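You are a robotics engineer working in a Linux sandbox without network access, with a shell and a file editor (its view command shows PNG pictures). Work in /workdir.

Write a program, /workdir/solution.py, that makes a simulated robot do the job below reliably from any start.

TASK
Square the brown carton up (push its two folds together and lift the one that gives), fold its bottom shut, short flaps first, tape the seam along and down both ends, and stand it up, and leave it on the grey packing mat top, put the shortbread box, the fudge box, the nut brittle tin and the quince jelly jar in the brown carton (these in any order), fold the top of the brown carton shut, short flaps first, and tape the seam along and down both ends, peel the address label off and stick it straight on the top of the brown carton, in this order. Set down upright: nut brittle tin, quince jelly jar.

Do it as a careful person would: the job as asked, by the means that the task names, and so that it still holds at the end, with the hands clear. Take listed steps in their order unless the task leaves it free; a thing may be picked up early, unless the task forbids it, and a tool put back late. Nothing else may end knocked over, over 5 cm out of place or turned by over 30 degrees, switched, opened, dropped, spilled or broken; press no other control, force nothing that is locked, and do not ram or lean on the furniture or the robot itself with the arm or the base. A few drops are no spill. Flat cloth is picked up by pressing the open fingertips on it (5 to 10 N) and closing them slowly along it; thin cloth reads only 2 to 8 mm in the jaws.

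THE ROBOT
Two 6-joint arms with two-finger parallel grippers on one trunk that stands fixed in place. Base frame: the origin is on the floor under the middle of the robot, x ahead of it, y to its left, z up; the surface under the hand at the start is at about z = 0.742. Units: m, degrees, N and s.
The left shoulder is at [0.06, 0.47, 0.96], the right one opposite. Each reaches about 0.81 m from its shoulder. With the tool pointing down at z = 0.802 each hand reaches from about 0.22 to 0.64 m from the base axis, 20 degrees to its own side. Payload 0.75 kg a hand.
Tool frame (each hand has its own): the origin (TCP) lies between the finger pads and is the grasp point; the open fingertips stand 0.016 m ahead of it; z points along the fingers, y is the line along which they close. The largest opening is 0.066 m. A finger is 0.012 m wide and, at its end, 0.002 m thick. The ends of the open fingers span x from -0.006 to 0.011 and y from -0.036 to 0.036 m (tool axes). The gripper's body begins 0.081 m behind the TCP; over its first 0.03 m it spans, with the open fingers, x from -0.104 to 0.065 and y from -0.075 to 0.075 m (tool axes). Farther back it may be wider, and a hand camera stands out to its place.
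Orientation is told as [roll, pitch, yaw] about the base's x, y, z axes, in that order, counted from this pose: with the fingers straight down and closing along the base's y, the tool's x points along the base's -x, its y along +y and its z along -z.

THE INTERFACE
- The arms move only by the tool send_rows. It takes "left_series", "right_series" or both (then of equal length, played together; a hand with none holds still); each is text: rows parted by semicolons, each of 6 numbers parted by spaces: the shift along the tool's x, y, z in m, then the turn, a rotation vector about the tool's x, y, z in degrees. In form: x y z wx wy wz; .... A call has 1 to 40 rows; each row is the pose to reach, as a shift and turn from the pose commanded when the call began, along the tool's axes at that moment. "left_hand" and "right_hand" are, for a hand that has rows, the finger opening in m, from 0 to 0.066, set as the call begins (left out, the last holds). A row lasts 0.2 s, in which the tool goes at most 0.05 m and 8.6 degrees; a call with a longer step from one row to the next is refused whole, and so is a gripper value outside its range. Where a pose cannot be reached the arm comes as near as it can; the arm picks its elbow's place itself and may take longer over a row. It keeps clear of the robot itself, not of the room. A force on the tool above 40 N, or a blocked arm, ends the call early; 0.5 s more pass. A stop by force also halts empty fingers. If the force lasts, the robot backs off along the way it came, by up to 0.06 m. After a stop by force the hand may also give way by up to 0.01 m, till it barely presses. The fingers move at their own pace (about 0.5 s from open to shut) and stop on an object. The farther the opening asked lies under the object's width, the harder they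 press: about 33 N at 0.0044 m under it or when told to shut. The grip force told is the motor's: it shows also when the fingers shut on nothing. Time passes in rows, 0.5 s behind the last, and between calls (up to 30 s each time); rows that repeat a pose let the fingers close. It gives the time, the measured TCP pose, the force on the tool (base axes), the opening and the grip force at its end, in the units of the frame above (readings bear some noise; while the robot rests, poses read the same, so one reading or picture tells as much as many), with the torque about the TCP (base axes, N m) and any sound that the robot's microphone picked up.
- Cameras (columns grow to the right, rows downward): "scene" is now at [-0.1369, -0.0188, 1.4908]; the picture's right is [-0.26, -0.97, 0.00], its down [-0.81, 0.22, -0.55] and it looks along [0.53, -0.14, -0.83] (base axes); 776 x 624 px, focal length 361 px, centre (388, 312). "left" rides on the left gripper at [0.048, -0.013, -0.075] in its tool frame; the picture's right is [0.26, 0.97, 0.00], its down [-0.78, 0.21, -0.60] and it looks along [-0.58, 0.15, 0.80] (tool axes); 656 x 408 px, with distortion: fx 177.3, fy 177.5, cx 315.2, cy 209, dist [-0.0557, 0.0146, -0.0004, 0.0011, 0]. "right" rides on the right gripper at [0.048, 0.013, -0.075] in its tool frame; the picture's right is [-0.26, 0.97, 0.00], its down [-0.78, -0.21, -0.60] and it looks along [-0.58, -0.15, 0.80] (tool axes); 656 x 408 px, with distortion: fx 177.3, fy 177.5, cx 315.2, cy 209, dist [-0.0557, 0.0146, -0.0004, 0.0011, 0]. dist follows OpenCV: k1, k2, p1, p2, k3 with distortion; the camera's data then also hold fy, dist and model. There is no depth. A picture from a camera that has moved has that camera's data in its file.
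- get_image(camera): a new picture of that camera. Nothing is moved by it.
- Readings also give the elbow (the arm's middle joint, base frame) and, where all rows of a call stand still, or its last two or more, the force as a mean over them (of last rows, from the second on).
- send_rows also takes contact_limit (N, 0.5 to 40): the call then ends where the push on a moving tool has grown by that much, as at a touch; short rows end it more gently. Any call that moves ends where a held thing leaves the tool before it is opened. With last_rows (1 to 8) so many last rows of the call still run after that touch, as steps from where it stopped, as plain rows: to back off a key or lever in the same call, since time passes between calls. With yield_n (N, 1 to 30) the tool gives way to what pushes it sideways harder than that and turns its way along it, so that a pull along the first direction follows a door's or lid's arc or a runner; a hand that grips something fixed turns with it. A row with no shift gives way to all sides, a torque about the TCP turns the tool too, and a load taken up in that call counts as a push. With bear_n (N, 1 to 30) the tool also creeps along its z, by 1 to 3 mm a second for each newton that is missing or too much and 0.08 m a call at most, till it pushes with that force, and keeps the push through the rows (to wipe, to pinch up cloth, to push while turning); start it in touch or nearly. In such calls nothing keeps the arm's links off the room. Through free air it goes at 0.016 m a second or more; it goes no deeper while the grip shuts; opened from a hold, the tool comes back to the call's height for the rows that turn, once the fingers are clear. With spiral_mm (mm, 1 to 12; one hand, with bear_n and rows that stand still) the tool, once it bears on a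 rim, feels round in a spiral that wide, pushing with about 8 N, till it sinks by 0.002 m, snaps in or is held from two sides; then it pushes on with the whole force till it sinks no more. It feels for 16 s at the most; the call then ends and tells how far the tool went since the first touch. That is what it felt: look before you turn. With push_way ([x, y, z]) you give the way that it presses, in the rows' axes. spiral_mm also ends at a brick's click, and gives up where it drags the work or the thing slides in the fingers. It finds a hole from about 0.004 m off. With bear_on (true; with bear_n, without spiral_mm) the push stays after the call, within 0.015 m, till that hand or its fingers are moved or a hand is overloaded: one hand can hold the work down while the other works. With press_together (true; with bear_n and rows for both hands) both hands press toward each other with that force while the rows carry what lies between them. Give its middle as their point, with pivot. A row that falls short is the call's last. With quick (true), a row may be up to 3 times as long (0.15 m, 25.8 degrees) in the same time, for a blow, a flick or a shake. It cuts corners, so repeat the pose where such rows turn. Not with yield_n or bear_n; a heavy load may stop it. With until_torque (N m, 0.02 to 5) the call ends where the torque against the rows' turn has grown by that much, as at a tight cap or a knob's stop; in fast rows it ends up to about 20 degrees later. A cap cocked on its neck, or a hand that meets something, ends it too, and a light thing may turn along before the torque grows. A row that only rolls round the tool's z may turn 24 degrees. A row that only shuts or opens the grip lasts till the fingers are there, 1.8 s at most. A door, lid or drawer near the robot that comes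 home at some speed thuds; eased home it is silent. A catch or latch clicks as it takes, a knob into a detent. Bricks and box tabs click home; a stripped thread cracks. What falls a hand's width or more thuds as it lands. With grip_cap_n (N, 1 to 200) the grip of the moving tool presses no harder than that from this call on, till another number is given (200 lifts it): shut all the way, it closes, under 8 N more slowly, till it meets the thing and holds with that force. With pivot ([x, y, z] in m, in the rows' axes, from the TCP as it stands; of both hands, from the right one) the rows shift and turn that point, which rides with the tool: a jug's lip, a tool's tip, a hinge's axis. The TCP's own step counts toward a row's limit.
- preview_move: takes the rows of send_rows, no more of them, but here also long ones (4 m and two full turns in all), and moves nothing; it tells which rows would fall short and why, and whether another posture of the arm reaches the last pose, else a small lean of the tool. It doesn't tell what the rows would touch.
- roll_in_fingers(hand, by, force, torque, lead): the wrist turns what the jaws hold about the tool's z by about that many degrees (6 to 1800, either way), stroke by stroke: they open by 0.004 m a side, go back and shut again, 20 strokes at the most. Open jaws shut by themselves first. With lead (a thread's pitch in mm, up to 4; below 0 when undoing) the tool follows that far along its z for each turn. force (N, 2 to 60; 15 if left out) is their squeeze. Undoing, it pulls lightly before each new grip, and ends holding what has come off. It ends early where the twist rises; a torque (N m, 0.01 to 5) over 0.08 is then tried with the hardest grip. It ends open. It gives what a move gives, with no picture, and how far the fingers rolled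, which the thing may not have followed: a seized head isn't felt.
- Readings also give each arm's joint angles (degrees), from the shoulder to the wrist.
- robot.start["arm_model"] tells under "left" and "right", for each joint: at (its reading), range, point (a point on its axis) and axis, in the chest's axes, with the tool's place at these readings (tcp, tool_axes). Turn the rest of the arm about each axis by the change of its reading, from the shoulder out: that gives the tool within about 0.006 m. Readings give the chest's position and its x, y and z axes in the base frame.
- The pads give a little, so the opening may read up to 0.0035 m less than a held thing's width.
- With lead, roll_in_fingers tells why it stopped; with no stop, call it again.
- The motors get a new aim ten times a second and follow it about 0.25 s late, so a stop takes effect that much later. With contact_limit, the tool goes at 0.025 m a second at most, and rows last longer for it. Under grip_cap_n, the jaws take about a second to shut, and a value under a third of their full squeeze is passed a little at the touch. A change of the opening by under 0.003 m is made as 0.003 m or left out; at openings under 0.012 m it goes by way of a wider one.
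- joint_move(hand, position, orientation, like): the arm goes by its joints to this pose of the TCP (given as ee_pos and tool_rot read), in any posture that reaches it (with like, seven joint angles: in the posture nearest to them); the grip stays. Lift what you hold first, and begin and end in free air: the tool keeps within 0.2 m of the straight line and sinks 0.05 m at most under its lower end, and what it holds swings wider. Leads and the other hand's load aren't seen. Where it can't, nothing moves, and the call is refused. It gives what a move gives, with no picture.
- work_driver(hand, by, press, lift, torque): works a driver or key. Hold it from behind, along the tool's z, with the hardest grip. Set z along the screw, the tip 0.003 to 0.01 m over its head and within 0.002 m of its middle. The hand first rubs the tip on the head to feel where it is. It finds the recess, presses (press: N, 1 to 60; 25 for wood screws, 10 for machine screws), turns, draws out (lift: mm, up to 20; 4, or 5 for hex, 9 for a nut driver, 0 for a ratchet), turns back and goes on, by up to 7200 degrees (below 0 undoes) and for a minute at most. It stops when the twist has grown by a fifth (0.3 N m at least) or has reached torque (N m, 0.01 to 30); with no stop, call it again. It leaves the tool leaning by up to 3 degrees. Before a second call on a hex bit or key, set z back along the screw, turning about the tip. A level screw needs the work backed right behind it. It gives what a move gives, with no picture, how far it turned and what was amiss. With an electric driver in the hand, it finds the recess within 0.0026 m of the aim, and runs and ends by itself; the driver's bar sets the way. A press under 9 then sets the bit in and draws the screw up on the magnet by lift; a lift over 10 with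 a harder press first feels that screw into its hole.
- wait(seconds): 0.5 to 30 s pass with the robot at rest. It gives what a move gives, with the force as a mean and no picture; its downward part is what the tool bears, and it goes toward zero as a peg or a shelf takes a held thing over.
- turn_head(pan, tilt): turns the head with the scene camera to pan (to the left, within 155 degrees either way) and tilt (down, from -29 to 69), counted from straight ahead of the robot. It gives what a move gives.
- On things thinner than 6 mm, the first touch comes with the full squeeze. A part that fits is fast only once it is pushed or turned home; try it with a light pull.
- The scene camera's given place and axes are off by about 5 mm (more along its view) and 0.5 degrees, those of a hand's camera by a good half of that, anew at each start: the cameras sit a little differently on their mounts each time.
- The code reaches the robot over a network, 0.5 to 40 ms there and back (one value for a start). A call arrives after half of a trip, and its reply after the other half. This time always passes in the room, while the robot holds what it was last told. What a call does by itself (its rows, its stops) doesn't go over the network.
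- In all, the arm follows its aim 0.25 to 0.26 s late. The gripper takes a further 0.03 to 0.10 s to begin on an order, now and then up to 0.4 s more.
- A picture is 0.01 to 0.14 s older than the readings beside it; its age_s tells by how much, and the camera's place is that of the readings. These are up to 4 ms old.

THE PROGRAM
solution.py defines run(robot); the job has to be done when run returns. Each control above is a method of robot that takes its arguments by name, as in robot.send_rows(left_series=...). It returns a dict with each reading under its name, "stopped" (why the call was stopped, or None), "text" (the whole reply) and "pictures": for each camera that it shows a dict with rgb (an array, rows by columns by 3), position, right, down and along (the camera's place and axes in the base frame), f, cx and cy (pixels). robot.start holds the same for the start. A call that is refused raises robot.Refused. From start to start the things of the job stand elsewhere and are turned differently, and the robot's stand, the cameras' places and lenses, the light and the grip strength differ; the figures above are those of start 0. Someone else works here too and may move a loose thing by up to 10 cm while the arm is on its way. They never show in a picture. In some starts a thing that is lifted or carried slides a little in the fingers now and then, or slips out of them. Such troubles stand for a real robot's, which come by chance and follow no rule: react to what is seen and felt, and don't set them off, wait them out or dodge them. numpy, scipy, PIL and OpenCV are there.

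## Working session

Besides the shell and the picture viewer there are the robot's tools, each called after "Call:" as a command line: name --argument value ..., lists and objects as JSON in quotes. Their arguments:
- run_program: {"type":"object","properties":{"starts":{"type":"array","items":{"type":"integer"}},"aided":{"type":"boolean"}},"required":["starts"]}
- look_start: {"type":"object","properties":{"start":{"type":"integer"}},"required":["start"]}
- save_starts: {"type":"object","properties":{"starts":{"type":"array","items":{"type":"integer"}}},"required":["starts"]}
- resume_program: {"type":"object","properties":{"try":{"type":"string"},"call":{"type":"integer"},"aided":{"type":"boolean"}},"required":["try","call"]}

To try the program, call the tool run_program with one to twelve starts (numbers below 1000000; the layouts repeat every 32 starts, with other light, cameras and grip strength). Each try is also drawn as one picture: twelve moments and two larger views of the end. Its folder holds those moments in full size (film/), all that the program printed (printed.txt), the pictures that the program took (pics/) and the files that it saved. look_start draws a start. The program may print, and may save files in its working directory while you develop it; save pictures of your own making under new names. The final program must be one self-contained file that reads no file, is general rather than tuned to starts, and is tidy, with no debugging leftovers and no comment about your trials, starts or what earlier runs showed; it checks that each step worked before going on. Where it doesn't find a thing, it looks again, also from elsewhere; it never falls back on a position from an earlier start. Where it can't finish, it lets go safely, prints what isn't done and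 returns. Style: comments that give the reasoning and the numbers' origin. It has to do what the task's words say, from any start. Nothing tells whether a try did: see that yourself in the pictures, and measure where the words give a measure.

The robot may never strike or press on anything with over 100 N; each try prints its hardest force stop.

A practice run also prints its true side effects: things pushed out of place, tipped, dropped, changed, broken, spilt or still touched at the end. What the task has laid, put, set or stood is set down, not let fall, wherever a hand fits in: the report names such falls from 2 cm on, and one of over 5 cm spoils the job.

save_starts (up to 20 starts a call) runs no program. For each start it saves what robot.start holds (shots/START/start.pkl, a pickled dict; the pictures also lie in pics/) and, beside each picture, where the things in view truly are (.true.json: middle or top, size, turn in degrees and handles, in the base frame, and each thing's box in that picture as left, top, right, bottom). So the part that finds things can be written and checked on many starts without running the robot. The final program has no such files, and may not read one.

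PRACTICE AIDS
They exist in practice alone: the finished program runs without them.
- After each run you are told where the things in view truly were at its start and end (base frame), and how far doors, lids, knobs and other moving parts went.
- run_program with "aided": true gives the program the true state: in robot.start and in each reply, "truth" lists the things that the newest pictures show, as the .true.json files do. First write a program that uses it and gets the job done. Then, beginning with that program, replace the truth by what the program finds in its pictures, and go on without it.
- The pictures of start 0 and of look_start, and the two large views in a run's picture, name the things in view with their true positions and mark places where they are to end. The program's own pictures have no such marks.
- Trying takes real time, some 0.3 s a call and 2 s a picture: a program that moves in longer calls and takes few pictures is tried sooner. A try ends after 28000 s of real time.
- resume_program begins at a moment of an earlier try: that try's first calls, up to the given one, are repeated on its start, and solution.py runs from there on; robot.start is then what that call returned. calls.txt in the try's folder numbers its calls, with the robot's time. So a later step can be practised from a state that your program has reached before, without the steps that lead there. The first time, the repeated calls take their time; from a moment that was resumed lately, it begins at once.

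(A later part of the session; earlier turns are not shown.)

```bash
cd /workdir && wc -l dev/*.py && cat dev/base.py
```

```text
   559 dev/base.py
   112 dev/carton.py
   150 dev/dbg.py
    49 dev/dbgrun.py
    41 dev/fake.py
   127 dev/find.py
   210 dev/main.py
   231 dev/pack.py
   292 dev/see.py
   845 dev/steps.py
   216 dev/thing.py
    13 dev/x1.py
    23 dev/x2.py
    21 dev/x3.py
  2889 total
import math
import re
from collections import namedtuple
from copy import copy
from itertools import product

import cv2
import numpy as np
from scipy.optimize import least_squares, minimize
from scipy.spatial.distance import cdist
from scipy.spatial.transform import Rotation


# ---------------------------------------------------------------- geometry

def vec(*v):
    return np.array(v, float)


EX, EY, EZ = np.eye(3)
DOWN = np.diag([-1.0, 1.0, -1.0])  # the tool's axes at roll = pitch = yaw = 0


def unit(v):
    return np.asarray(v, float) / np.linalg.norm(v)


def cos(deg):
    return math.cos(math.radians(deg))


def sin(deg):
    return math.sin(math.radians(deg))


def wrap(deg, period=360.0):
    return (deg + period / 2) % period - period / 2


def rx(deg):
    c, s = cos(deg), sin(deg)
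    return np.array([[1, 0, 0], [0, c, -s], [0, s, c]])


def ry(deg):
    c, s = cos(deg), sin(deg)
    return np.array([[c, 0, s], [0, 1, 0], [-s, 0, c]])


def rz(deg):
    c, s = cos(deg), sin(deg)
    return np.array([[c, -s, 0], [s, c, 0], [0, 0, 1]])


def turn(rotvec):
    return Rotation.from_rotvec(rotvec, degrees=True).as_matrix()


def turn_between(Ra, Rb):
    """Rotation vector (degrees, in Ra's axes) that takes Ra to Rb."""
    return Rotation.from_matrix(Ra.T @ Rb).as_rotvec(degrees=True)


def from_rpy(rpy):
    return rz(rpy[2]) @ ry(rpy[1]) @ rx(rpy[0]) @ DOWN


def to_rpy(R):
    return Rotation.from_matrix(R @ DOWN).as_euler("xyz", degrees=True)


def heading(v):
    return math.degrees(math.atan2(v[1], v[0]))


def aim(azimuth, tilt, roll=0.0):
    """Tool axes with the fingers leaning `tilt` out of the vertical toward `azimuth`.

    At roll 0 the jaws close level and the tall camera bracket (tool -x) is on the upper side.
    """
    return rz(azimuth) @ ry(-tilt) @ DOWN @ rz(roll)


def flat(azimuth):
    return vec(cos(azimuth), sin(azimuth), 0)


def tool(pointing, closing, bracket):
    """Tool axes from the fingers' direction, the jaws' line and the side for the tall bracket."""
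    z = unit(pointing)
    x = unit(np.cross(closing, z))
    x = -x if x @ bracket > 0 else x
    return np.column_stack([x, np.cross(z, x), z])


def fingertip(y=0.0):
    """The end of a finger that stands `y` beside the tool's middle, in tool axes."""
    return vec(0.002, y, 0.016)


def edgewise(azimuth, tilt, side):
    """As aim(), with one finger under the other and the bracket to the left (side 1) or right."""
    return aim(azimuth, tilt, -90 * side)


def lower_tip(R, opening):
    return fingertip(-np.sign(R[2, 1]) * (opening / 2 + 0.002))


def put(point, R, part):
    """TCP pose that puts `part` (a point in tool axes) at `point`."""
    return np.asarray(point, float) - R @ part, R


def relative(frame, pose):
    return frame[1].T @ (pose[0] - frame[0]), frame[1].T @ pose[1]


def placed(frame, pose):
    return frame[0] + frame[1] @ pose[0], frame[1] @ pose[1]


def nudged(pose, by):
    """A pose shifted (m) and turned (degrees) along its own axes by six numbers."""
    return placed(pose, (by[:3], turn(by[3:])))


# ---------------------------------------------------------------- arm model
# Link lengths and joint ranges are those of robot.start["arm_model"].

HANDS = ("left", "right")
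SHOULDER = {"left": vec(0.06, 0.47, 0.96), "right": vec(0.06, -0.47, 0.96)}
SENSE = {"left": vec(-1, 1, 1, -1, 1, -1), "right": np.ones(6)}
UPPER_ARM, FOREARM, WRIST_TO_TCP = math.hypot(0.3, 0.06), 0.3, 0.2
ELBOW_KINK = math.degrees(math.atan2(0.06, 0.3))
JOINT_LOW, JOINT_HIGH = vec(-165, -100, 20, -165, -100, -165), vec(165, 70, 170, 165, 122, 165)


def links(hand, q):
    """Elbow, wrist and TCP positions and the tool's axes at the joint angles q."""
    q = q * SENSE[hand]
    elbow = SHOULDER[hand] + (rz(q[0]) @ ry(q[1] + ELBOW_KINK))[:, 2] * UPPER_ARM
    R = rz(q[0]) @ ry(q[1] + q[2])
    wrist = elbow + R[:, 2] * FOREARM
    R = R @ rz(q[3]) @ ry(q[4]) @ rz(q[5])
    return elbow, wrist, wrist + R[:, 2] * WRIST_TO_TCP, R


def solve_joints(hand, p, R, near=None):
    """Joint angles for a TCP pose, in the posture nearest to `near`; out of reach, the arm is stretched toward it."""
    d = p - R[:, 2] * WRIST_TO_TCP - SHOULDER[hand]
    c = min(1.0, (d @ d - UPPER_ARM ** 2 - FOREARM ** 2) / (2 * UPPER_ARM * FOREARM))
    bend = math.acos(c)
    lean = math.atan2(math.hypot(d[0], d[1]), d[2])
    lean -= math.atan2(FOREARM * math.sin(bend), UPPER_ARM + FOREARM * c)
    arm = [heading(d), math.degrees(lean) - ELBOW_KINK, math.degrees(bend) + ELBOW_KINK]
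    W = (rz(arm[0]) @ ry(arm[1] + arm[2])).T @ R
    pitch = math.degrees(math.acos(min(1.0, max(-1.0, W[2, 2]))))
    both = [vec(*arm, heading(s * W[:, 2]), s * pitch, heading([-s * W[2, 0], s * W[2, 1]])) * SENSE[hand]
            for s in (1, -1)]
    if near is None:
        return both[0]
    return min((near + wrap(q - near) for q in both), key=lambda q: np.abs(q - near).sum())


def joint_margin(q):
    return min((q - JOINT_LOW).min(), (JOINT_HIGH - q).min())


def overreach(hand, p, R):
    """How far (m) a pose lies beyond the stretched arm."""
    return np.linalg.norm(p - R[:, 2] * WRIST_TO_TCP - SHOULDER[hand]) - UPPER_ARM - FOREARM


def joint_lag(hand, q, way):
    """How far (degrees) each joint rests from its command after it has moved `way` (-1 to 1).

    A soft joint sags with the weight that it bears and trails by its friction, which grows
    with that weight too. The factors are a least-squares fit to free moves of these arms.
    """
    elbow, wrist, _, R = links(hand, q)
    a = q * SENSE[hand]
    lift_axis = rz(a[0])[:, 1]
    pitch_axis = (rz(a[0]) @ ry(a[1] + a[2]) @ rz(a[3]))[:, 1]
    gripper = wrist + R[:, 2] * 0.1
    shoulder = np.cross(EZ, gripper + 0.6 * wrist + 1.2 * elbow - 2.8 * SHOULDER[hand]) @ lift_axis
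    moment = np.cross(EZ, gripper - wrist)
    roll, pitch = moment @ unit(wrist - elbow) * SENSE[hand][3], moment @ pitch_axis
    sag = vec(0, 0.16 + 0.9 * shoulder, 0.53, 5.5 * roll, 2.9 * pitch - 0.07, 0.05)
    friction = vec(0.1, 0.22 + 0.62 * abs(shoulder), 0.5, 0.12 + 2.2 * abs(roll), 0.24, 0.16)
    return sag - friction * way


STIFFNESS = vec(86, 530, 454, 21, 74, 21)  # N m a radian, from how far the joints give under a push


def joint_give(hand, q, force, point):
    """How far (degrees) the joints' command must lead for `point` to push with `force`."""
    elbow, wrist, _, R = links(hand, q)
    a = q * SENSE[hand]
    forearm = rz(a[0]) @ ry(a[1] + a[2])
    axes = np.array([EZ, forearm[:, 1], forearm[:, 1], forearm[:, 2], (forearm @ rz(a[3]))[:, 1], R[:, 2]])
    levers = point - np.array([SHOULDER[hand], SHOULDER[hand], elbow, wrist, wrist, wrist])
    return np.degrees((np.cross(levers, force) * axes).sum(axis=1) / STIFFNESS) * SENSE[hand]


# ---------------------------------------------------------------- choosing routes

TABLE, MAT = 0.740, 0.741
PLATE_EDGE, PLATE_TOP = 0.18, 0.83  # the robot's own base plate
# Outline of the gripper in tool axes: its rail, the hand camera, the tall bracket, the fingers' roots.
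GRIPPER = np.array(
    [(x, y, z) for z in (-0.081, -0.111) for x in (-0.018, 0.018) for y in np.linspace(-0.075, 0.075, 7)]
    + [(x, y, z) for y in (-0.025, 0.025) for x, z in
       ((0.065, -0.075), (0.065, -0.1), (0.04, -0.075), (-0.045, -0.115), (-0.075, -0.112), (-0.104, -0.102), (-0.112, -0.13))])


def outline(p, R):
    return p + GRIPPER @ R.T


def outside(*beyond):
    """Distance from a solid, given how far a point lies beyond each of its sides."""
    beyond = np.array(beyond)
    return np.linalg.norm(np.maximum(beyond, 0), axis=0) + np.minimum(beyond.max(axis=0), 0)


# An obstacle is a function that gives the distance of points from it.
def table(points):
    return np.minimum(points[:, 2] - TABLE, outside(points[:, 0] - PLATE_EDGE, points[:, 2] - PLATE_TOP))


def other_hand(*poses):
    cloud = np.vstack([outline(*pose) for pose in poses])
    return lambda points: cdist(points, cloud).min(axis=1) - 0.025


def clearance(poses, obstacles):
    """Room (m) around the gripper and around the wrist's motors, a ball of 0.06."""
    points = np.vstack([outline(*pose) for pose in poses])
    wrists = np.array([p - R[:, 2] * WRIST_TO_TCP for p, R in poses])
    return min(min(solid(points).min(), solid(wrists).min() - 0.06) for solid in (table, *obstacles))


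def finger_room(poses, opening, obstacles):
    """Room (m) around the fingers, wedges that widen by 17 degrees outward and by 13 and 24 to their sides."""
    wedges = np.array([(x, side * (opening / 2 + 0.003 + 0.3 * back), 0.016 - back) for back in np.arange(0, 0.08, 0.015)
                       for x in (-0.006 - 0.23 * back, 0.002, 0.011 + 0.44 * back) for side in (1, -1)])
    points = np.vstack([p + wedges @ R.T for p, R in poses])
    return min((solid(points).min() for solid in obstacles), default=1)


def rate_route(hand, poses, obstacles=(), least=-180.0, untouched=()):
    """How much room a route leaves (degrees in the joints, mm around the gripper), and its first posture.

    The fingers may go near the obstacles, since they work on them, but not near what is to stay `untouched`.
    """
    best = (least, None)
    poses = [pose[:2] for pose in poses]
    if any(overreach(hand, *pose) > 0 for pose in poses):
        return best
    poses = poses[:1] + [pose for a, b in zip(poses, poses[1:]) for pose in between(a, b, steps_between(a, b, 0.05, 12))]
    room = 1000 * min(clearance(poses, obstacles), finger_room(poses, 0.06, untouched))
    q = solve_joints(hand, *poses[0])
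    for first in (q, wrap(q * vec(1, 1, 1, 1, -1, 1) + vec(0, 0, 0, 180, 0, 180))):
        margin, last = room, first
        for pose in poses:
            q = solve_joints(hand, *pose, last)
            # Near its straight posture the wrist would have to whirl round: no more than 35 degrees a step.
            margin = min(margin, joint_margin(q), 35 - np.abs(q - last).max(), abs(q[4]) - 4 if q[4] * last[4] > 0 else -2.5)
            if margin <= best[0]:
                break
            last = q
        else:
            best = (margin, first)
    return best


Plan = namedtuple("Plan", "route posture option room")


def choose(hand, route, options, obstacles=(), enough=10, least=-3, untouched=()):
    """The plan for the first option whose route leaves enough room, else for the roomiest."""
    best = (-180.0, None, None)
    for option in options:
        margin, q = rate_route(hand, route(*option), obstacles, best[0], untouched)
        if margin > best[0]:
            best = (margin, option, q)
        if margin >= enough:
            break
    note("choose", hand, route.__name__, best, route, obstacles)
    if best[0] < least:
        raise NoWay("the %s hand has no way to %s" % (hand, route.__name__.replace("_", " ")))
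    return Plan(route(*best[1]), best[2], best[1], best[0])


# ---------------------------------------------------------------- moving

NO_PUSH = np.zeros((2, 3))


def pushing(pose, force, part=fingertip()):
    """A pose at which `part` of the tool pushes with `force` (N, base axes)."""
    return pose[0], pose[1], np.array([pose[1].T @ force, part])


class Stuck(Exception):
    """A step did not work."""


class NoWay(Stuck):
    """There is no route for a step, so nothing has moved."""


class Arm:
    """What is wanted of one arm (goal) and what the robot was last told (command)."""

    def __init__(self, hand):
        self.hand = hand
        self.goal = self.command = self.q = None
        self.push = NO_PUSH
        self.way = np.zeros(6)    # the way in which each joint last moved
        self.trim = np.zeros(3)   # what the lag model misses at this place
        self.error = np.zeros(9)  # true minus read: six joint angles and the shoulder's place

    def truly(self, pose, q):
        """The true pose of something on the hand, from its read pose and the read joints."""
        p, R = placed(links(self.hand, q + self.error[:6])[2:], relative(links(self.hand, q)[2:], pose))
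        return p + self.error[6:], R

    def joints_for(self, p, R, near):
        return solve_joints(self.hand, p - self.error[6:], R, near) - self.error[:6]

    def row(self, p, R, push=NO_PUSH):
        """Take the next goal; return the command that brings the soft arm there.

        With `push` (a force and a point, in tool axes) it also leans on what it touches there.
        """
        q = self.joints_for(p + self.trim, R, self.q)
        if joint_margin(q) < -12 or overreach(self.hand, p, R) > 0.02:
            raise Stuck("the %s hand cannot reach %s %s" % (self.hand, np.round(p, 3), q.round()))
        q = q.clip(np.minimum(JOINT_LOW, self.q), np.maximum(JOINT_HIGH, self.q))
        self.goal, self.push = (p, R), push
        self.way = np.clip(self.way + (q - self.q) / 0.15, -1, 1)
        self.q = q
        lead = joint_give(self.hand, q, R @ push[0], p + R @ push[1])
        return links(self.hand, q + lead - joint_lag(self.hand, q, self.way))[2:]


class Body:
    """Both arms, and what is known of the table. Poses are (position, axes); None keeps what is there."""

    def __init__(self, robot):
        self.robot = robot
        self.now = robot.start
        self.arm = {hand: Arm(hand) for hand in HANDS}
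        self.holding = False  # whether a thing that leaves the fingers matters just now
        self.mount = {camera: np.zeros(6) for camera in ("scene", *HANDS)}  # each camera's error of place and aim
        self.mat = None  # the mat's x, y and turn
        self.carton = None
        self.expected = None  # the carton as the step in hand will leave it
        self.things = {}  # what else stands on the table, by name
        self.packed = {}  # the goods in the carton, and the slot of each
        self.gun_home = None
        self.take_over(HANDS)

    def around(self, *but):
        """All obstacles except the carton and the things named. The instruction card stands 0.33 beyond the mat's middle."""
        def card(points):
            return outside(self.mat[0] + 0.31 - points[:, 0], points[:, 2] - 1.0)
        return [card] + [thing for name, thing in self.things.items() if name not in but]

    def choose(self, hand, route, options, also=(), **limits):
        return choose(hand, route, options, [*self.around(), *also], untouched=self.around(), **limits)

    def take_over(self, hands):
        """After a stop the robot holds the measured pose: go on from there."""
        for hand in hands:
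            arm = self.arm[hand]
            arm.q, arm.way, arm.trim = self.joints(hand), np.zeros(6), np.zeros(3)
            arm.command = arm.row(*self.pose(hand))

    def pose(self, hand):
        read = vec(*self.now[hand + "_ee_pos"]), from_rpy(self.now[hand + "_tool_rot"])
        return self.arm[hand].truly(read, self.joints(hand))

    def goal(self, hand):
        return self.arm[hand].goal

    def joints(self, hand):
        return np.delete(self.now[hand + "_joint angles"], 2)

    def where(self, hand, part):
        p, R = self.pose(hand)
        return p + R @ part

    def lag(self, hand):
        """Measured minus wanted position: what the hand touches pushes it this way."""
        return self.pose(hand)[0] - self.goal(hand)[0]

    def opening(self, hand):
        return self.now[hand + "_opening"]

    def send(self, goals, jaws, options, stumbles=3):
        """Play equally long lists of goals; False if a touch that was asked for ended them."""
        rows, source = {hand: [] for hand in goals}, []
        last = {hand: self.arm[hand].command for hand in goals}
        for index, poses in enumerate(zip(*goals.values())):
            new = {hand: self.arm[hand].row(*pose) for hand, pose in zip(goals, poses)}
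            parts = max(steps_between(last[hand], new[hand], 0.048, 8.3) for hand in goals)
            for hand in goals:
                rows[hand] += between(last[hand], new[hand], parts)
            source += [index] * parts
            last = new
        for first in range(0, len(source), 40):
            call = {hand + "_hand": float(width) for hand, width in jaws.items()}
            for hand in goals:
                p0, R0 = self.arm[hand].command
                chunk = rows[hand][first:first + 40]
                call[hand + "_series"] = ";".join(
                    " ".join("%.6f" % v for v in (*(R0.T @ (p - p0)), *turn_between(R0, R))) for p, R in chunk)
                self.arm[hand].command = chunk[-1]
            self.now = self.robot.send_rows(**call, **options)
            # A row that falls a little short, or a thing that only brushed both fingers, is no reason to give up.
            stumble = re.search(r"out of reach.*?row (\d+)", self.now["text"])
            if not self.holding and "left the tool" in (self.now["stopped"] or ""):
                stumble = re.search(r"row (\d+)", self.now["stopped"])
            if stumble or self.now["stopped"]:
                self.take_over(goals)
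                if not stumble:
                    if "contact_limit" in options and "left the tool" not in self.now["stopped"]:
                        return False
                    raise Stuck(self.now["stopped"])
                if not stumbles:
                    raise Stuck("a move keeps falling short")
                reached = source[min(first + int(stumble[1]), len(source) - 1)]
                return self.send({hand: goals[hand][reached:] for hand in goals}, jaws, options, stumbles - 1)
        return True

    def move_both(self, waypoints, jaws=None, step=0.035, swing=6.5, **options):
        """Straight lines through waypoints ({hand: pose}), the hands in step with each other."""
        jaws = jaws or {}
        at = {hand: self.goal(hand) for hand in HANDS if hand in jaws or any(hand in w for w in waypoints)}
        goals = {hand: [] for hand in at}
        for waypoint in waypoints:
            to = {}
            for hand, (p0, R0) in at.items():
                p, R = waypoint.get(hand, (None, None))[:2]
                to[hand] = (p0 if p is None else np.asarray(p, float), R0 if R is None else R)
            pushes = {hand: (waypoint[hand][2:] or (NO_PUSH,))[0] if hand in waypoint else self.arm[hand].push for hand in at}
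            parts = max(max(steps_between(at[hand], to[hand], step, swing),
                            math.ceil(np.linalg.norm(pushes[hand][0] - self.arm[hand].push[0]) / 2)) for hand in at)
            for hand in at:
                ramp = np.linspace(self.arm[hand].push, pushes[hand], parts + 1)[1:]
                goals[hand] += [(*pose, push) for pose, push in zip(between(at[hand], to[hand], parts), ramp)]
                self.arm[hand].push = pushes[hand]
            at = to
        return self.send(goals, jaws, options)

    def move(self, hand, *poses, jaws=None, **options):
        return self.move_both([{hand: pose} for pose in poses], None if jaws is None else {hand: jaws}, **options)

    def shift(self, hand, by, **options):
        return self.move(hand, (self.goal(hand)[0] + by, None), **options)

    def grip(self, hand, width, **options):
        return self.move(hand, (None, None), (None, None), jaws=width, **options)

    def settle(self, *hands, within=0.0015):
        """In free air: trim away the last millimetres between reading and goal."""
        for _ in range(3):
            off = [hand for hand in hands if np.linalg.norm(self.lag(hand)) > within]
            if not off:
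                return
            for hand in off:
                self.arm[hand].trim = np.clip(self.arm[hand].trim - 0.8 * self.lag(hand), -0.022, 0.022)
            self.move_both([{hand: (None, None) for hand in off}])

    def jump(self, hand, p, R, like=None):
        """Go by the joints. This also makes the robot's command exactly known again."""
        arm = self.arm[hand]
        q = arm.joints_for(p, R, arm.q if like is None else like)
        if joint_margin(q) < -12 or overreach(hand, p, R) > 0.02:
            raise Stuck("the %s hand cannot reach %s %s" % (hand, np.round(p, 3), q.round()))
        solids = [*self.around(), self.carton] if self.carton else []

        def room(*postures):
            poses = [links(hand, at)[2:] for a, b in zip(postures, postures[1:]) for at in np.linspace(a, b, 10)]
            return min(clearance(poses, solids), *[solid(np.array([pose[0] for pose in poses])).min() - 0.03 for solid in (table, *solids)])

        # Where the direct way sweeps close to something, or is refused, go by way of a posture with the wrist raised.
        ways = [[q]] + [[(arm.q + q) / 2 - vec(0, back, back / 3, 0, 0, 0), q] for back in (10, 25, 40)]
        enough = min(0.03, room(arm.q, arm.q) - 0.005, room(q, q) - 0.005)
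        for way in sorted(ways, key=lambda way: -min(enough, room(arm.q, *way))):
            note('jump', hand, len(way), enough, room(arm.q, *way))
            if all(self.by_joints(hand, posture) for posture in way):
                return
        raise Stuck("the %s arm finds no way to %s" % (hand, np.round(p, 3)))

    def begin(self, hand, plan):
        self.jump(hand, *plan.route[0][:2], like=plan.posture)

    def by_joints(self, hand, q):
        p, R = links(hand, q)[2:]
        try:
            self.now = self.robot.joint_move(hand=hand, position=p.tolist(), orientation=to_rpy(R).tolist(),
                                             like=np.insert(q, 2, 0.0).tolist())
        except self.robot.Refused as e:
            note("refused", hand, self.arm[hand].q.round(), q.round(), str(e)[:300])
            return False
        arm = self.arm[hand]
        arm.goal, arm.command = arm.truly((p, R), q), (p, R)
        arm.q, arm.way, arm.trim, arm.push = q, np.zeros(6), np.zeros(3), NO_PUSH
        if self.now["stopped"]:
            self.take_over([hand])
            if self.holding or "left the tool" not in self.now["stopped"]:
                raise Stuck(self.now["stopped"])
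        return not self.now["stopped"]

    def force(self, hand):
        return vec(*self.now[hand + "_wrist_force"])

    def press(self, hand, way, most, give=0.009):
        """Creep along `way` until the hand stays `give` behind or bears 18 N; False if nothing is met.

        Friction alone leaves a hand up to 5 mm behind and shows as up to 12 N, so less proves nothing.
        """
        for _ in range(math.ceil(most / 0.004)):
            self.shift(hand, 0.004 * way)
            if -self.lag(hand) @ way > give or -self.force(hand) @ way > 18:
                return True
        return False

    def glide(self, hand, by, step=0.005):
        """Move level in short steps, trimming the height after each: good to about a millimetre."""
        parts = math.ceil(np.linalg.norm(by) / step)
        for part in range(parts):
            self.shift(hand, by / parts)
            note('glide', np.round(self.lag(hand) * 1000, 1))
            if part:
                self.arm[hand].trim = self.arm[hand].trim - 0.6 * self.lag(hand)[2] * EZ

    def wait(self, seconds):
        self.now = self.robot.wait(seconds=seconds)

    def picture(self, camera):
        return self.robot.get_image(camera=camera)["pictures"][camera]


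def steps_between(a, b, step, swing):
    return max(1, math.ceil(max(np.linalg.norm(b[0] - a[0]) / step,
                                np.linalg.norm(turn_between(a[1], b[1])) / swing)))


def between(a, b, parts):
    w = turn_between(a[1], b[1])
    return [(a[0] + (b[0] - a[0]) * t, a[1] @ turn(w * t)) for t in np.arange(1, parts + 1) / parts]
```

```bash
cd /workdir && sed -n 1,420p dev/steps.py
```

```text
# ---------------------------------------------------------------- looking

def see_carton(b, *others):
    """Find the carton, as it is believed to stand or as one of `others`. If need be search wider, then with the head turned.

    Of a true fit about a quarter of the edges show, of a false one an eighth.
    """
    guesses, fits = [b.carton] + [other for other in others if other is not b.carton], []
    wide = {"reach": 0.17, "turns": range(-90, 91, 7), "skews": range(-60, 61, 15)}
    for pan, search in ((None, {}), (None, wide), (-20, wide)):
        view = look(b, pan=pan)
        fits.append(find_carton(view, b.mat, guesses, **search))
        note('carton', b, view, guesses, *fits[-1])
        if fits[-1][1] > 0.19:
            break
    carton, shown = max(fits, key=lambda fit: fit[1])
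    if shown < 0.13:
        raise Stuck("the carton is not to be made out")
    b.carton = carton
    return carton


def see_things(b, *names):
    """Find these things on the table, if need be with the head turned."""
    missing = list(names)
    for name in names:
        b.things.pop(name, None)
    for pan in (None, 15, -25):
        view = look(b, pan=pan)
        view.hide(vertices(*b.carton.boards()), 0)
        for name in list(missing):
            thing, score = find_thing(view, b.mat, blank(name), b.things.values())
            note('thing', b, view, thing, score)
            if score > 0.5:
                b.things[name] = thing
                missing.remove(name)
        if not missing:
            return


def whereabouts(b, name):
    if name not in b.things:
        see_things(b, name)
    if name not in b.things:
        raise Stuck("the %s is not to be seen" % name)
    return b.things[name]


def recheck(b, hand, thing):
    """The thing as the hand close to it sees it: someone may have moved it meanwhile."""
    view = look(b, hand)
    found, shown = refine_thing(Edges(view), thing, 0.009)
    note('recheck', b, view, found, shown)
    if shown < 0.12:
        raise Stuck("the %s is not where it was" % thing.name)
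    return found


# ---------------------------------------------------------------- common moves

def raised(pose, by):
    return pose[0] + by * EZ, pose[1]


def backed(pose, by):
    return pose[0] - by * pose[1][:, 2], pose[1]


def park(b, *hands):
    for hand in hands:
        if np.linalg.norm(b.goal(hand)[0] - PARK[hand][0]) > 0.05:
            b.jump(hand, *PARK[hand], like=solve_joints(hand, *PARK[hand]))


def back_off(b, hand):
    """Back the way the fingers point, then up and toward the hand's own side."""
    pose = b.pose(hand)
    b.take_over([hand])
    for by, step in ((0.01 * EZ, 0.015), (0.1 * EZ + 0.04 * unit(SHOULDER[hand] - pose[0]), 0.035)):
        p, R = backed(pose, 0.04)
        try:
            b.move(hand, (p + by + unit(SHOULDER[hand] - p) * max(0, 1.5 * overreach(hand, p + by, R)), R), step=step)
        except Stuck as trouble:
            print("While backing off: %s." % trouble)


def withdraw(b):
    """After a step that went wrong: let go, back off and park."""
    b.holding = False
    b.take_over(HANDS)
    for hand in HANDS:
        if np.linalg.norm(b.goal(hand)[0] - PARK[hand][0]) > 0.05:
            b.grip(hand, min(0.066, b.opening(hand) + 0.012))
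            back_off(b, hand)
    park(b, *HANDS)


def take_positions(b, plans, expected):
    """Bring the hands to their routes' starts and see that the carton is still there. Gives the routes side by side."""
    carton = b.carton
    for hand, plan in plans.items():
        b.begin(hand, plan)
    if not see_carton(b).is_near(carton, 0.012, 6):
        raise Stuck("the carton is not where it was")
    b.carton, b.expected = carton, expected
    return [dict(zip(plans, poses)) for poses in zip(*[plan.route for plan in plans.values()])]


def finish(b):
    """Park, and see whether the carton is as expected or still as before."""
    before, b.carton = b.carton, b.expected
    park(b, *HANDS)
    b.expected = see_carton(b, before)


def turning(start, end, gap=0.0):
    """Poses of the carton from one rest to another, just clear of the mat in between."""
    poses = [end.but(centre=p, R=R) for p, R in between((start.centre, start.R), (end.centre, end.R), 9)]
    return [pose.but(centre=pose.centre + (MAT + gap - pose.lowest()) * EZ) for pose in poses]


# ---------------------------------------------------------------- choosing the carton's place for a step

def supposing(b, carton):
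    trial = copy(b)
    trial.carton = carton
    return trial


def gap_to(thing, cartons):
    points = np.vstack([thing.rim() + share * thing.size[2] * EZ for share in (0.1, 0.9)])
    return min(carton(points).min() for carton in cartons)


def places(b, carton, x, y, yaws):
    """Places on the mat for the carton, the nearest to (x, y) and the first yaw first."""
    grid = [at for at in product(x + np.arange(-0.04, 0.07, 0.02), y + np.arange(-0.15, 0.07, 0.03), yaws)
            if at[0] > b.mat[0] - 0.065 and abs(at[1] - b.mat[1]) < 0.15]
    return [carton.moved(*at) for at in sorted(grid, key=lambda at: np.linalg.norm((at - vec(x, y, yaws[0])) * (1.3, 1, 0.003)))]


def best_place(b, options, *planners):
    """The first of these places that leaves the steps room to spare, else the roomiest. Goods in the way are moved."""
    def room_at(place, things):
        # The carton may stay as close to a thing as it is now.
        for gap, poses in ((0.015, [place]), (0.004, turning(b.carton, place)[1::2])):
            if any(gap_to(thing, poses) < min(gap, gap_to(thing, [b.carton]) - 0.002) for thing in things.values()):
                return -math.inf
        trial = supposing(b, place)
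        trial.things = things
        try:
            return min(plan.room for planner in planners for plan in planner(trial).values())
        except NoWay:
            return -math.inf

    def roomiest(things):
        best = (-math.inf, None)
        for place in options:
            best = max(best, (room_at(place, things), place), key=lambda option: option[0])
            if best[0] > 3:
                break
        note('place', b, planners, options, best)
        return best

    room, place = roomiest(b.things)
    if room < 0:
        fixtures = {name: thing for name, thing in b.things.items() if name not in GOODS}
        most, wanted = roomiest(fixtures)

        def harmless(thing):
            return room_at(wanted, {**fixtures, thing.name: thing}) > min(most, 3) - 1

        for name in GOODS if most > room + 2 else ():
            if name in b.things and not harmless(b.things[name]):
                move_aside(b, b.things[name], harmless)
                room, place = roomiest(b.things)
    if place is None:
        raise NoWay("there is no place from which to go on with the carton")
    return place


# ---------------------------------------------------------------- putting the carton up

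def plan_drag(b, target):
    carton = b.carton

    def drag_the_carton(tilt, near, turned):
        spot = carton.centre + carton.R @ vec(0.01, 0.004, near)
        R = aim(heading(spot - SHOULDER["right"]) + turned - wrap(target.yaw - carton.yaw) / 2, tilt)
        start = put(spot, R, fingertip())
        end = placed((target.centre, target.R), relative((carton.centre, carton.R), start))
        return [raised(start, 0.12), raised(start, 0.012), start, pushing(start, -9 * EZ), pushing(end, -9 * EZ), raised(end, 0.01), raised(end, 0.1)]
    return {"right": b.choose("right", drag_the_carton, product((15, 28, 40), (0, 0.04), (0, 20, -20)))}


def drag_flat(b, target):
    """Slide the flat carton under the open right hand's fingertips: they hold better on it than it does on the mat."""
    route = take_positions(b, plan_drag(b, target), target)
    b.move_both(route[1:2], {"right": 0.066})
    b.settle("right")
    b.move_both(route[2:5], step=0.008, swing=2.5); show(b, 'dragged')
    b.move_both(route[5:])
    finish(b)


def feel_mat(b, hand, point, R, tip):
    """The height at which this fingertip reads when it is on the mat beside `point`."""
    b.move(hand, put((*point[:2], MAT + 0.015), R, tip))
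    b.move(hand, put((*point[:2], MAT), R, tip), step=0.005)
    if not b.press(hand, -EZ, 0.03):
        raise Stuck("the %s hand does not find the mat" % hand)
    return b.where(hand, tip)[2]


def ledge_of(carton):
    """A long flap is 4 mm longer than the short one that lies on it, which leaves a ledge."""
    return carton.corner(0) + carton.R @ vec(0.11, 0, HINGE[0] + FLAP)


def under_fold(carton, angle, turned, lowest, floor=MAT, out=0.0):
    """The right hand's lower finger under the right fold, with the short wall there raised by `angle`.

    Card hardly slides on a steep finger, so the fold keeps its place near the tip until the wall lies against the finger.
    """
    along, near = carton.R[:, 0], carton.R[:, 2]
    swing, tilt = turned + min(angle, 60) / 3, np.interp(angle, (0, 40), (lowest, 75))
    slope = max(angle, math.degrees(math.atan2(cos(tilt), sin(tilt) * sin(swing))))
    overlap = np.interp(angle, (0, 35, 65), (0.013, 0.016, 0.025))
    point = carton.corner(1) + 0.03 * near + along * (SHORT * cos(angle) - overlap * cos(slope) + BOARD * sin(angle) + out)
    point[2] = floor + max(0.0015, SHORT * sin(angle) - overlap * sin(slope) + BOARD * max(0, -cos(angle)))
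    R = edgewise(heading(-near) + swing, tilt, 1)
    return put(point, R, lower_tip(R, 0.06))


def opened(carton, skew=90.0):
    """The lying carton with its walls raised."""
    return carton.but(skew=skew, centre=carton.corner(0) + carton.R @ (LONG * EX + SHORT * flat(skew)) / 2)


def plan_lifting(b, carton):
    def lift_the_fold(lowest, turned):
        start = under_fold(carton, 0, turned, lowest, out=0.03)
        return [raised(start, 0.12), start] + [under_fold(carton, angle, turned, lowest) for angle in range(5, 136, 10)]
    return b.choose("right", lift_the_fold, product((58, 52, 45), (62, 55, 48)), enough=7)


def plan_opening(b):
    carton, near = b.carton, b.carton.R[:, 2]

    def rising_flaps(points):
        return outside((ledge_of(carton) - points) @ -near + 0.002, points[:, 2] - MAT - SHORT - 0.01)

    def pin_the_ledge(turned, tilt):
        R = edgewise(heading(-near) + turned, tilt, -1)
        return [put(ledge_of(carton) + near * out + z * EZ, R, lower_tip(R, 0)) for out, z in ((0.02, 0.1), (0.02, -0.002), (0, -0.002))]

    # Finding the ledge pushes the carton a centimetre away and turns it by 4 degrees.
    pushed = carton.moved(*(carton.centre - 0.012 * near + 0.004 * carton.R[:, 0])[:2], carton.yaw - 4)
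    return {"right": plan_lifting(b, pushed),
            "left": b.choose("left", pin_the_ledge, product((0, -10), (45, 48, 42)), [rising_flaps], enough=7)}


def pin_lower_layer(b, plan):
    """The left fingertips come to press on the lower long flap."""
    R = take_positions(b, {"left": plan}, opened(b.carton))[0]["left"][1]
    carton, tip = b.carton, lower_tip(R, 0)
    b.grip("left", 0.0)
    mat = feel_mat(b, "left", ledge_of(carton) + 0.02 * carton.R[:, 2], R, tip)
    # The fingertip glides in between the two layers' heights, so that the upper layer stops it over the ledge.
    height = 0.0075
    for _ in range(4):
        ledge, near = ledge_of(carton), carton.R[:, 2]
        b.move("left", put((*(ledge + 0.03 * near)[:2], mat + height), R, tip), step=0.01)
        b.glide("left", -0.042 * near)
        b.move("left", pushing(put((*(ledge - 0.015 * near)[:2], mat), R, tip), -14 * EZ, tip), step=0.005)
        level = b.where("left", tip)[2] - mat
        log('mat', mat, 'ledge', level); show(b, 'pin')
        if FAKE or 0.001 < level < 0.006:
            return
        height += 0.002 if level < 0.001 else -0.002
        b.move("left", put((*(ledge - 0.012 * near)[:2], mat + 0.025), R, tip))
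        b.shift("left", 0.04 * near)
        carton = see_carton(b)
    raise Stuck("the left fingertip does not come to rest on the ledge")


def open_flat(b):
    """Hold the lower layer down, lift the right fold and push it over toward the left one.

    The creases spring back by 45 degrees, so the walls go on to their stop at 135.
    """
    pin_lower_layer(b, plan_opening(b)["left"])
    carton = see_carton(b)
    plan = plan_lifting(b, carton)
    p, R = plan.route[1]
    b.begin("right", plan)
    b.grip("right", 0.06)
    floor = feel_mat(b, "right", p + R @ lower_tip(R, 0.06), R, lower_tip(R, 0.06))

    def lift(angles, step, out=0.0):
        b.move("right", *[under_fold(carton, angle, *plan.option[::-1], floor, out) for angle in angles], step=step)

    lift([0], 0.005, 0.03)
    lift([0], 0.005); show(b, 'under %.4f' % floor)
    lift([5, 10], 0.005); show(b, 'th10')
    lift([20], 0.006); show(b, 'th20')
    lift([30, 40], 0.006); show(b, 'th40')
    b.carton = opened(carton, 40)
    rising = see_carton(b, carton).is_near(opened(carton, 40), 0.025, 10)
    if rising:
        carton = b.carton
        lift(range(50, 91, 10), 0.012); show(b, 'th90')
        lift((100, 110, 120, 130, 135), 0.012); show(b, 'th135')
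        b.wait(10); show(b, 'held')  # the creases creep while they are held
    lift(range(120, 69, -10) if rising else range(30, -1, -10), 0.02); show(b, 'back')
    b.expected = opened(carton, 90 if rising else 10)
    b.move("left", (None, None), raised(backed(b.goal("left"), 0.04), 0.01))
    b.move("right", backed(b.goal("right"), 0.05))
    b.move_both([{hand: raised(b.goal(hand), 0.12) for hand in HANDS}])
    finish(b)


def flap_grip(carton, i, swing, side, offset, bend=0.0):
    """Jaws on flap i, bent outward by `bend`; the fingers cross its edge `swing` off square."""
    hinge, way, normal = carton.flap(i, carton.flaps[i] - bend)
    edge = carton.wall(i)[1]
    return hinge + way * (FLAP - 0.02) + edge * offset, tool(edge * sin(swing) - way * cos(swing), normal, edge * side)


def plan_carry(b, target, flaps, hands=("right", "left")):
    """One hand pinches one of these flaps and brings the carton to `target`.

    It slides only on a shut end: open flaps would fold under it.
    """
    carton = b.carton
    lift = 0 if carton.upright and carton.flaps[4] > 45 else 0.008
    way = turning(carton, target, lift)

    def carry_the_carton(i, swing, side, bend):
        # A flap springs back from 20 degrees outward, which spares the wrist; the carton's weight bends it by 5.
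        offset = 0.3 * (carton.centre - carton.wall(i)[0]) @ carton.wall(i)[1] * 2
        start, end = (flap_grip(pose, i, swing, side, offset, angle) for pose, angle in ((carton, bend), (target, 0 if lift else bend)))
        astride, free = (flap_grip(pose, i, swing, side, offset)[0] for pose in (carton, target))
        return ([raised(backed((astride, start[1]), 0.06), 0.04), backed((astride, start[1]), 0.05), (astride, start[1]), start]
                + [flap_grip(pose, i, swing, side, offset, max(5, bend - 5 * k) if lift else bend) for k, pose in enumerate(way)]
                + [end, (free, end[1]), backed((free, end[1]), 0.07)])

    options = [(i, swing, side, bend) for swing, bend, side, i in product((0, 15, -15, 25, -25), (0, 20), (1, -1), flaps)
               if carton(outline(*flap_grip(carton, i, swing, side, 0, bend))).min() > 0.008]
    for hand in hands:
        try:
            return {hand: b.choose(hand, carry_the_carton, options, least=-3 if lift else 4)}
        except NoWay:
            if hand == hands[-1]:
                raise


def carry(b, target, plans):
    (hand,) = plans
    route = take_positions(b, plans, target)
    b.move_both(route[1:3], {hand: 0.05}); show(b, 'astride')
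    b.move_both(route[3:4] * 3, {hand: 0.0}, step=0.01); show(b, 'grip')
    if b.opening(hand) < 0.001 and not FAKE:
        raise Stuck("the %s hand missed the flap" % hand)
    b.move_both(route[4:-3], step=0.02, swing=4); show(b, 'over')
    b.move_both(route[-3:-2], step=0.005); show(b, 'down')
    b.move_both(route[-2:-1] * 3, {hand: 0.04}, step=0.01)
    b.move_both(route[-1:])
    finish(b)


def slide(b, target, flaps=range(4)):
    """Bring the standing carton to a place by a pinched flap, in stages where the wrist cannot do it in one."""
    for done in range(5):
        if target is b.carton or done and b.carton.is_near(target, 0.012, 5):
            return
        for stage in turning(b.carton, b.carton.moved(*target.centre[:2], target.yaw))[::-3]:
            try:
                plans = plan_carry(b, stage, flaps)
                break
            except NoWay:
                continue
        else:
            return
        carry(b, stage, plans)


# ---------------------------------------------------------------- folding an end shut

def on_flap(carton, i, angle, R, out=0.0):
    """The fingertips on flap i at this angle, pushing unless they stay `out`; they slide toward the hinge so as not to go deep."""
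    hinge, way, normal = carton.flap(i, angle)
    lever, bend = np.interp(angle, (0, 90, 135), (0.058, 0.055, 0.045)), angle - carton.flaps[i]
    # What a hinge resists with (N m), as felt: stiff at first, most of all a long one that was never bent, then yielding.
    bends, torques = ((0, 25, 100), (0, 0.13, 0.27)) if i % 2 else ((0, 16 if abs(carton.flaps[i]) < 20 else 60), (0, 0.42))
    torque = 0 if out else np.interp(bend, bends, torques)
    return pushing(put(hinge + way * lever + normal * (0.005 + out), R, fingertip()), -normal * torque / lever)


def plan_short_folds(b):
    """Both at once, so that the carton stays put, and as far in as the goods allow: they spring back by 45 per cent.

    With both ends open the carton shears unless the fingertips hold on the flaps, for which they must lie within 12 degrees of level.
    """
    carton, plans = b.carton, {}
    tilts = (72, 55, 55, 42) if b.packed else (82, 82, 82, 52)
    for hand in HANDS:
        i = carton.side_of((1, 3), hand)
        first = carton.flaps[i]

        def fold_a_short_flap(last, turned, roll):
            def at(angle, out=0.0):
                R = aim(heading(-carton.wall(i)[2]) + turned, np.interp(angle, (-55, 0, 42, 80, 120), (*tilts, last)), roll)
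                return on_flap(carton, i, angle, R, out)
            away = backed(at(first, 0.012), 0.04)
            return ([raised(away, 0.06), away, at(first, 0.012)] + [at(angle) for angle in np.linspace(first, 134, 11)]
                    + [at(75, 0.005), raised(backed(at(75), 0.05), 0.03)])
        others = [other_hand(*[pose[:2] for pose in plans["left"].route[-4:]])] if plans else []
```

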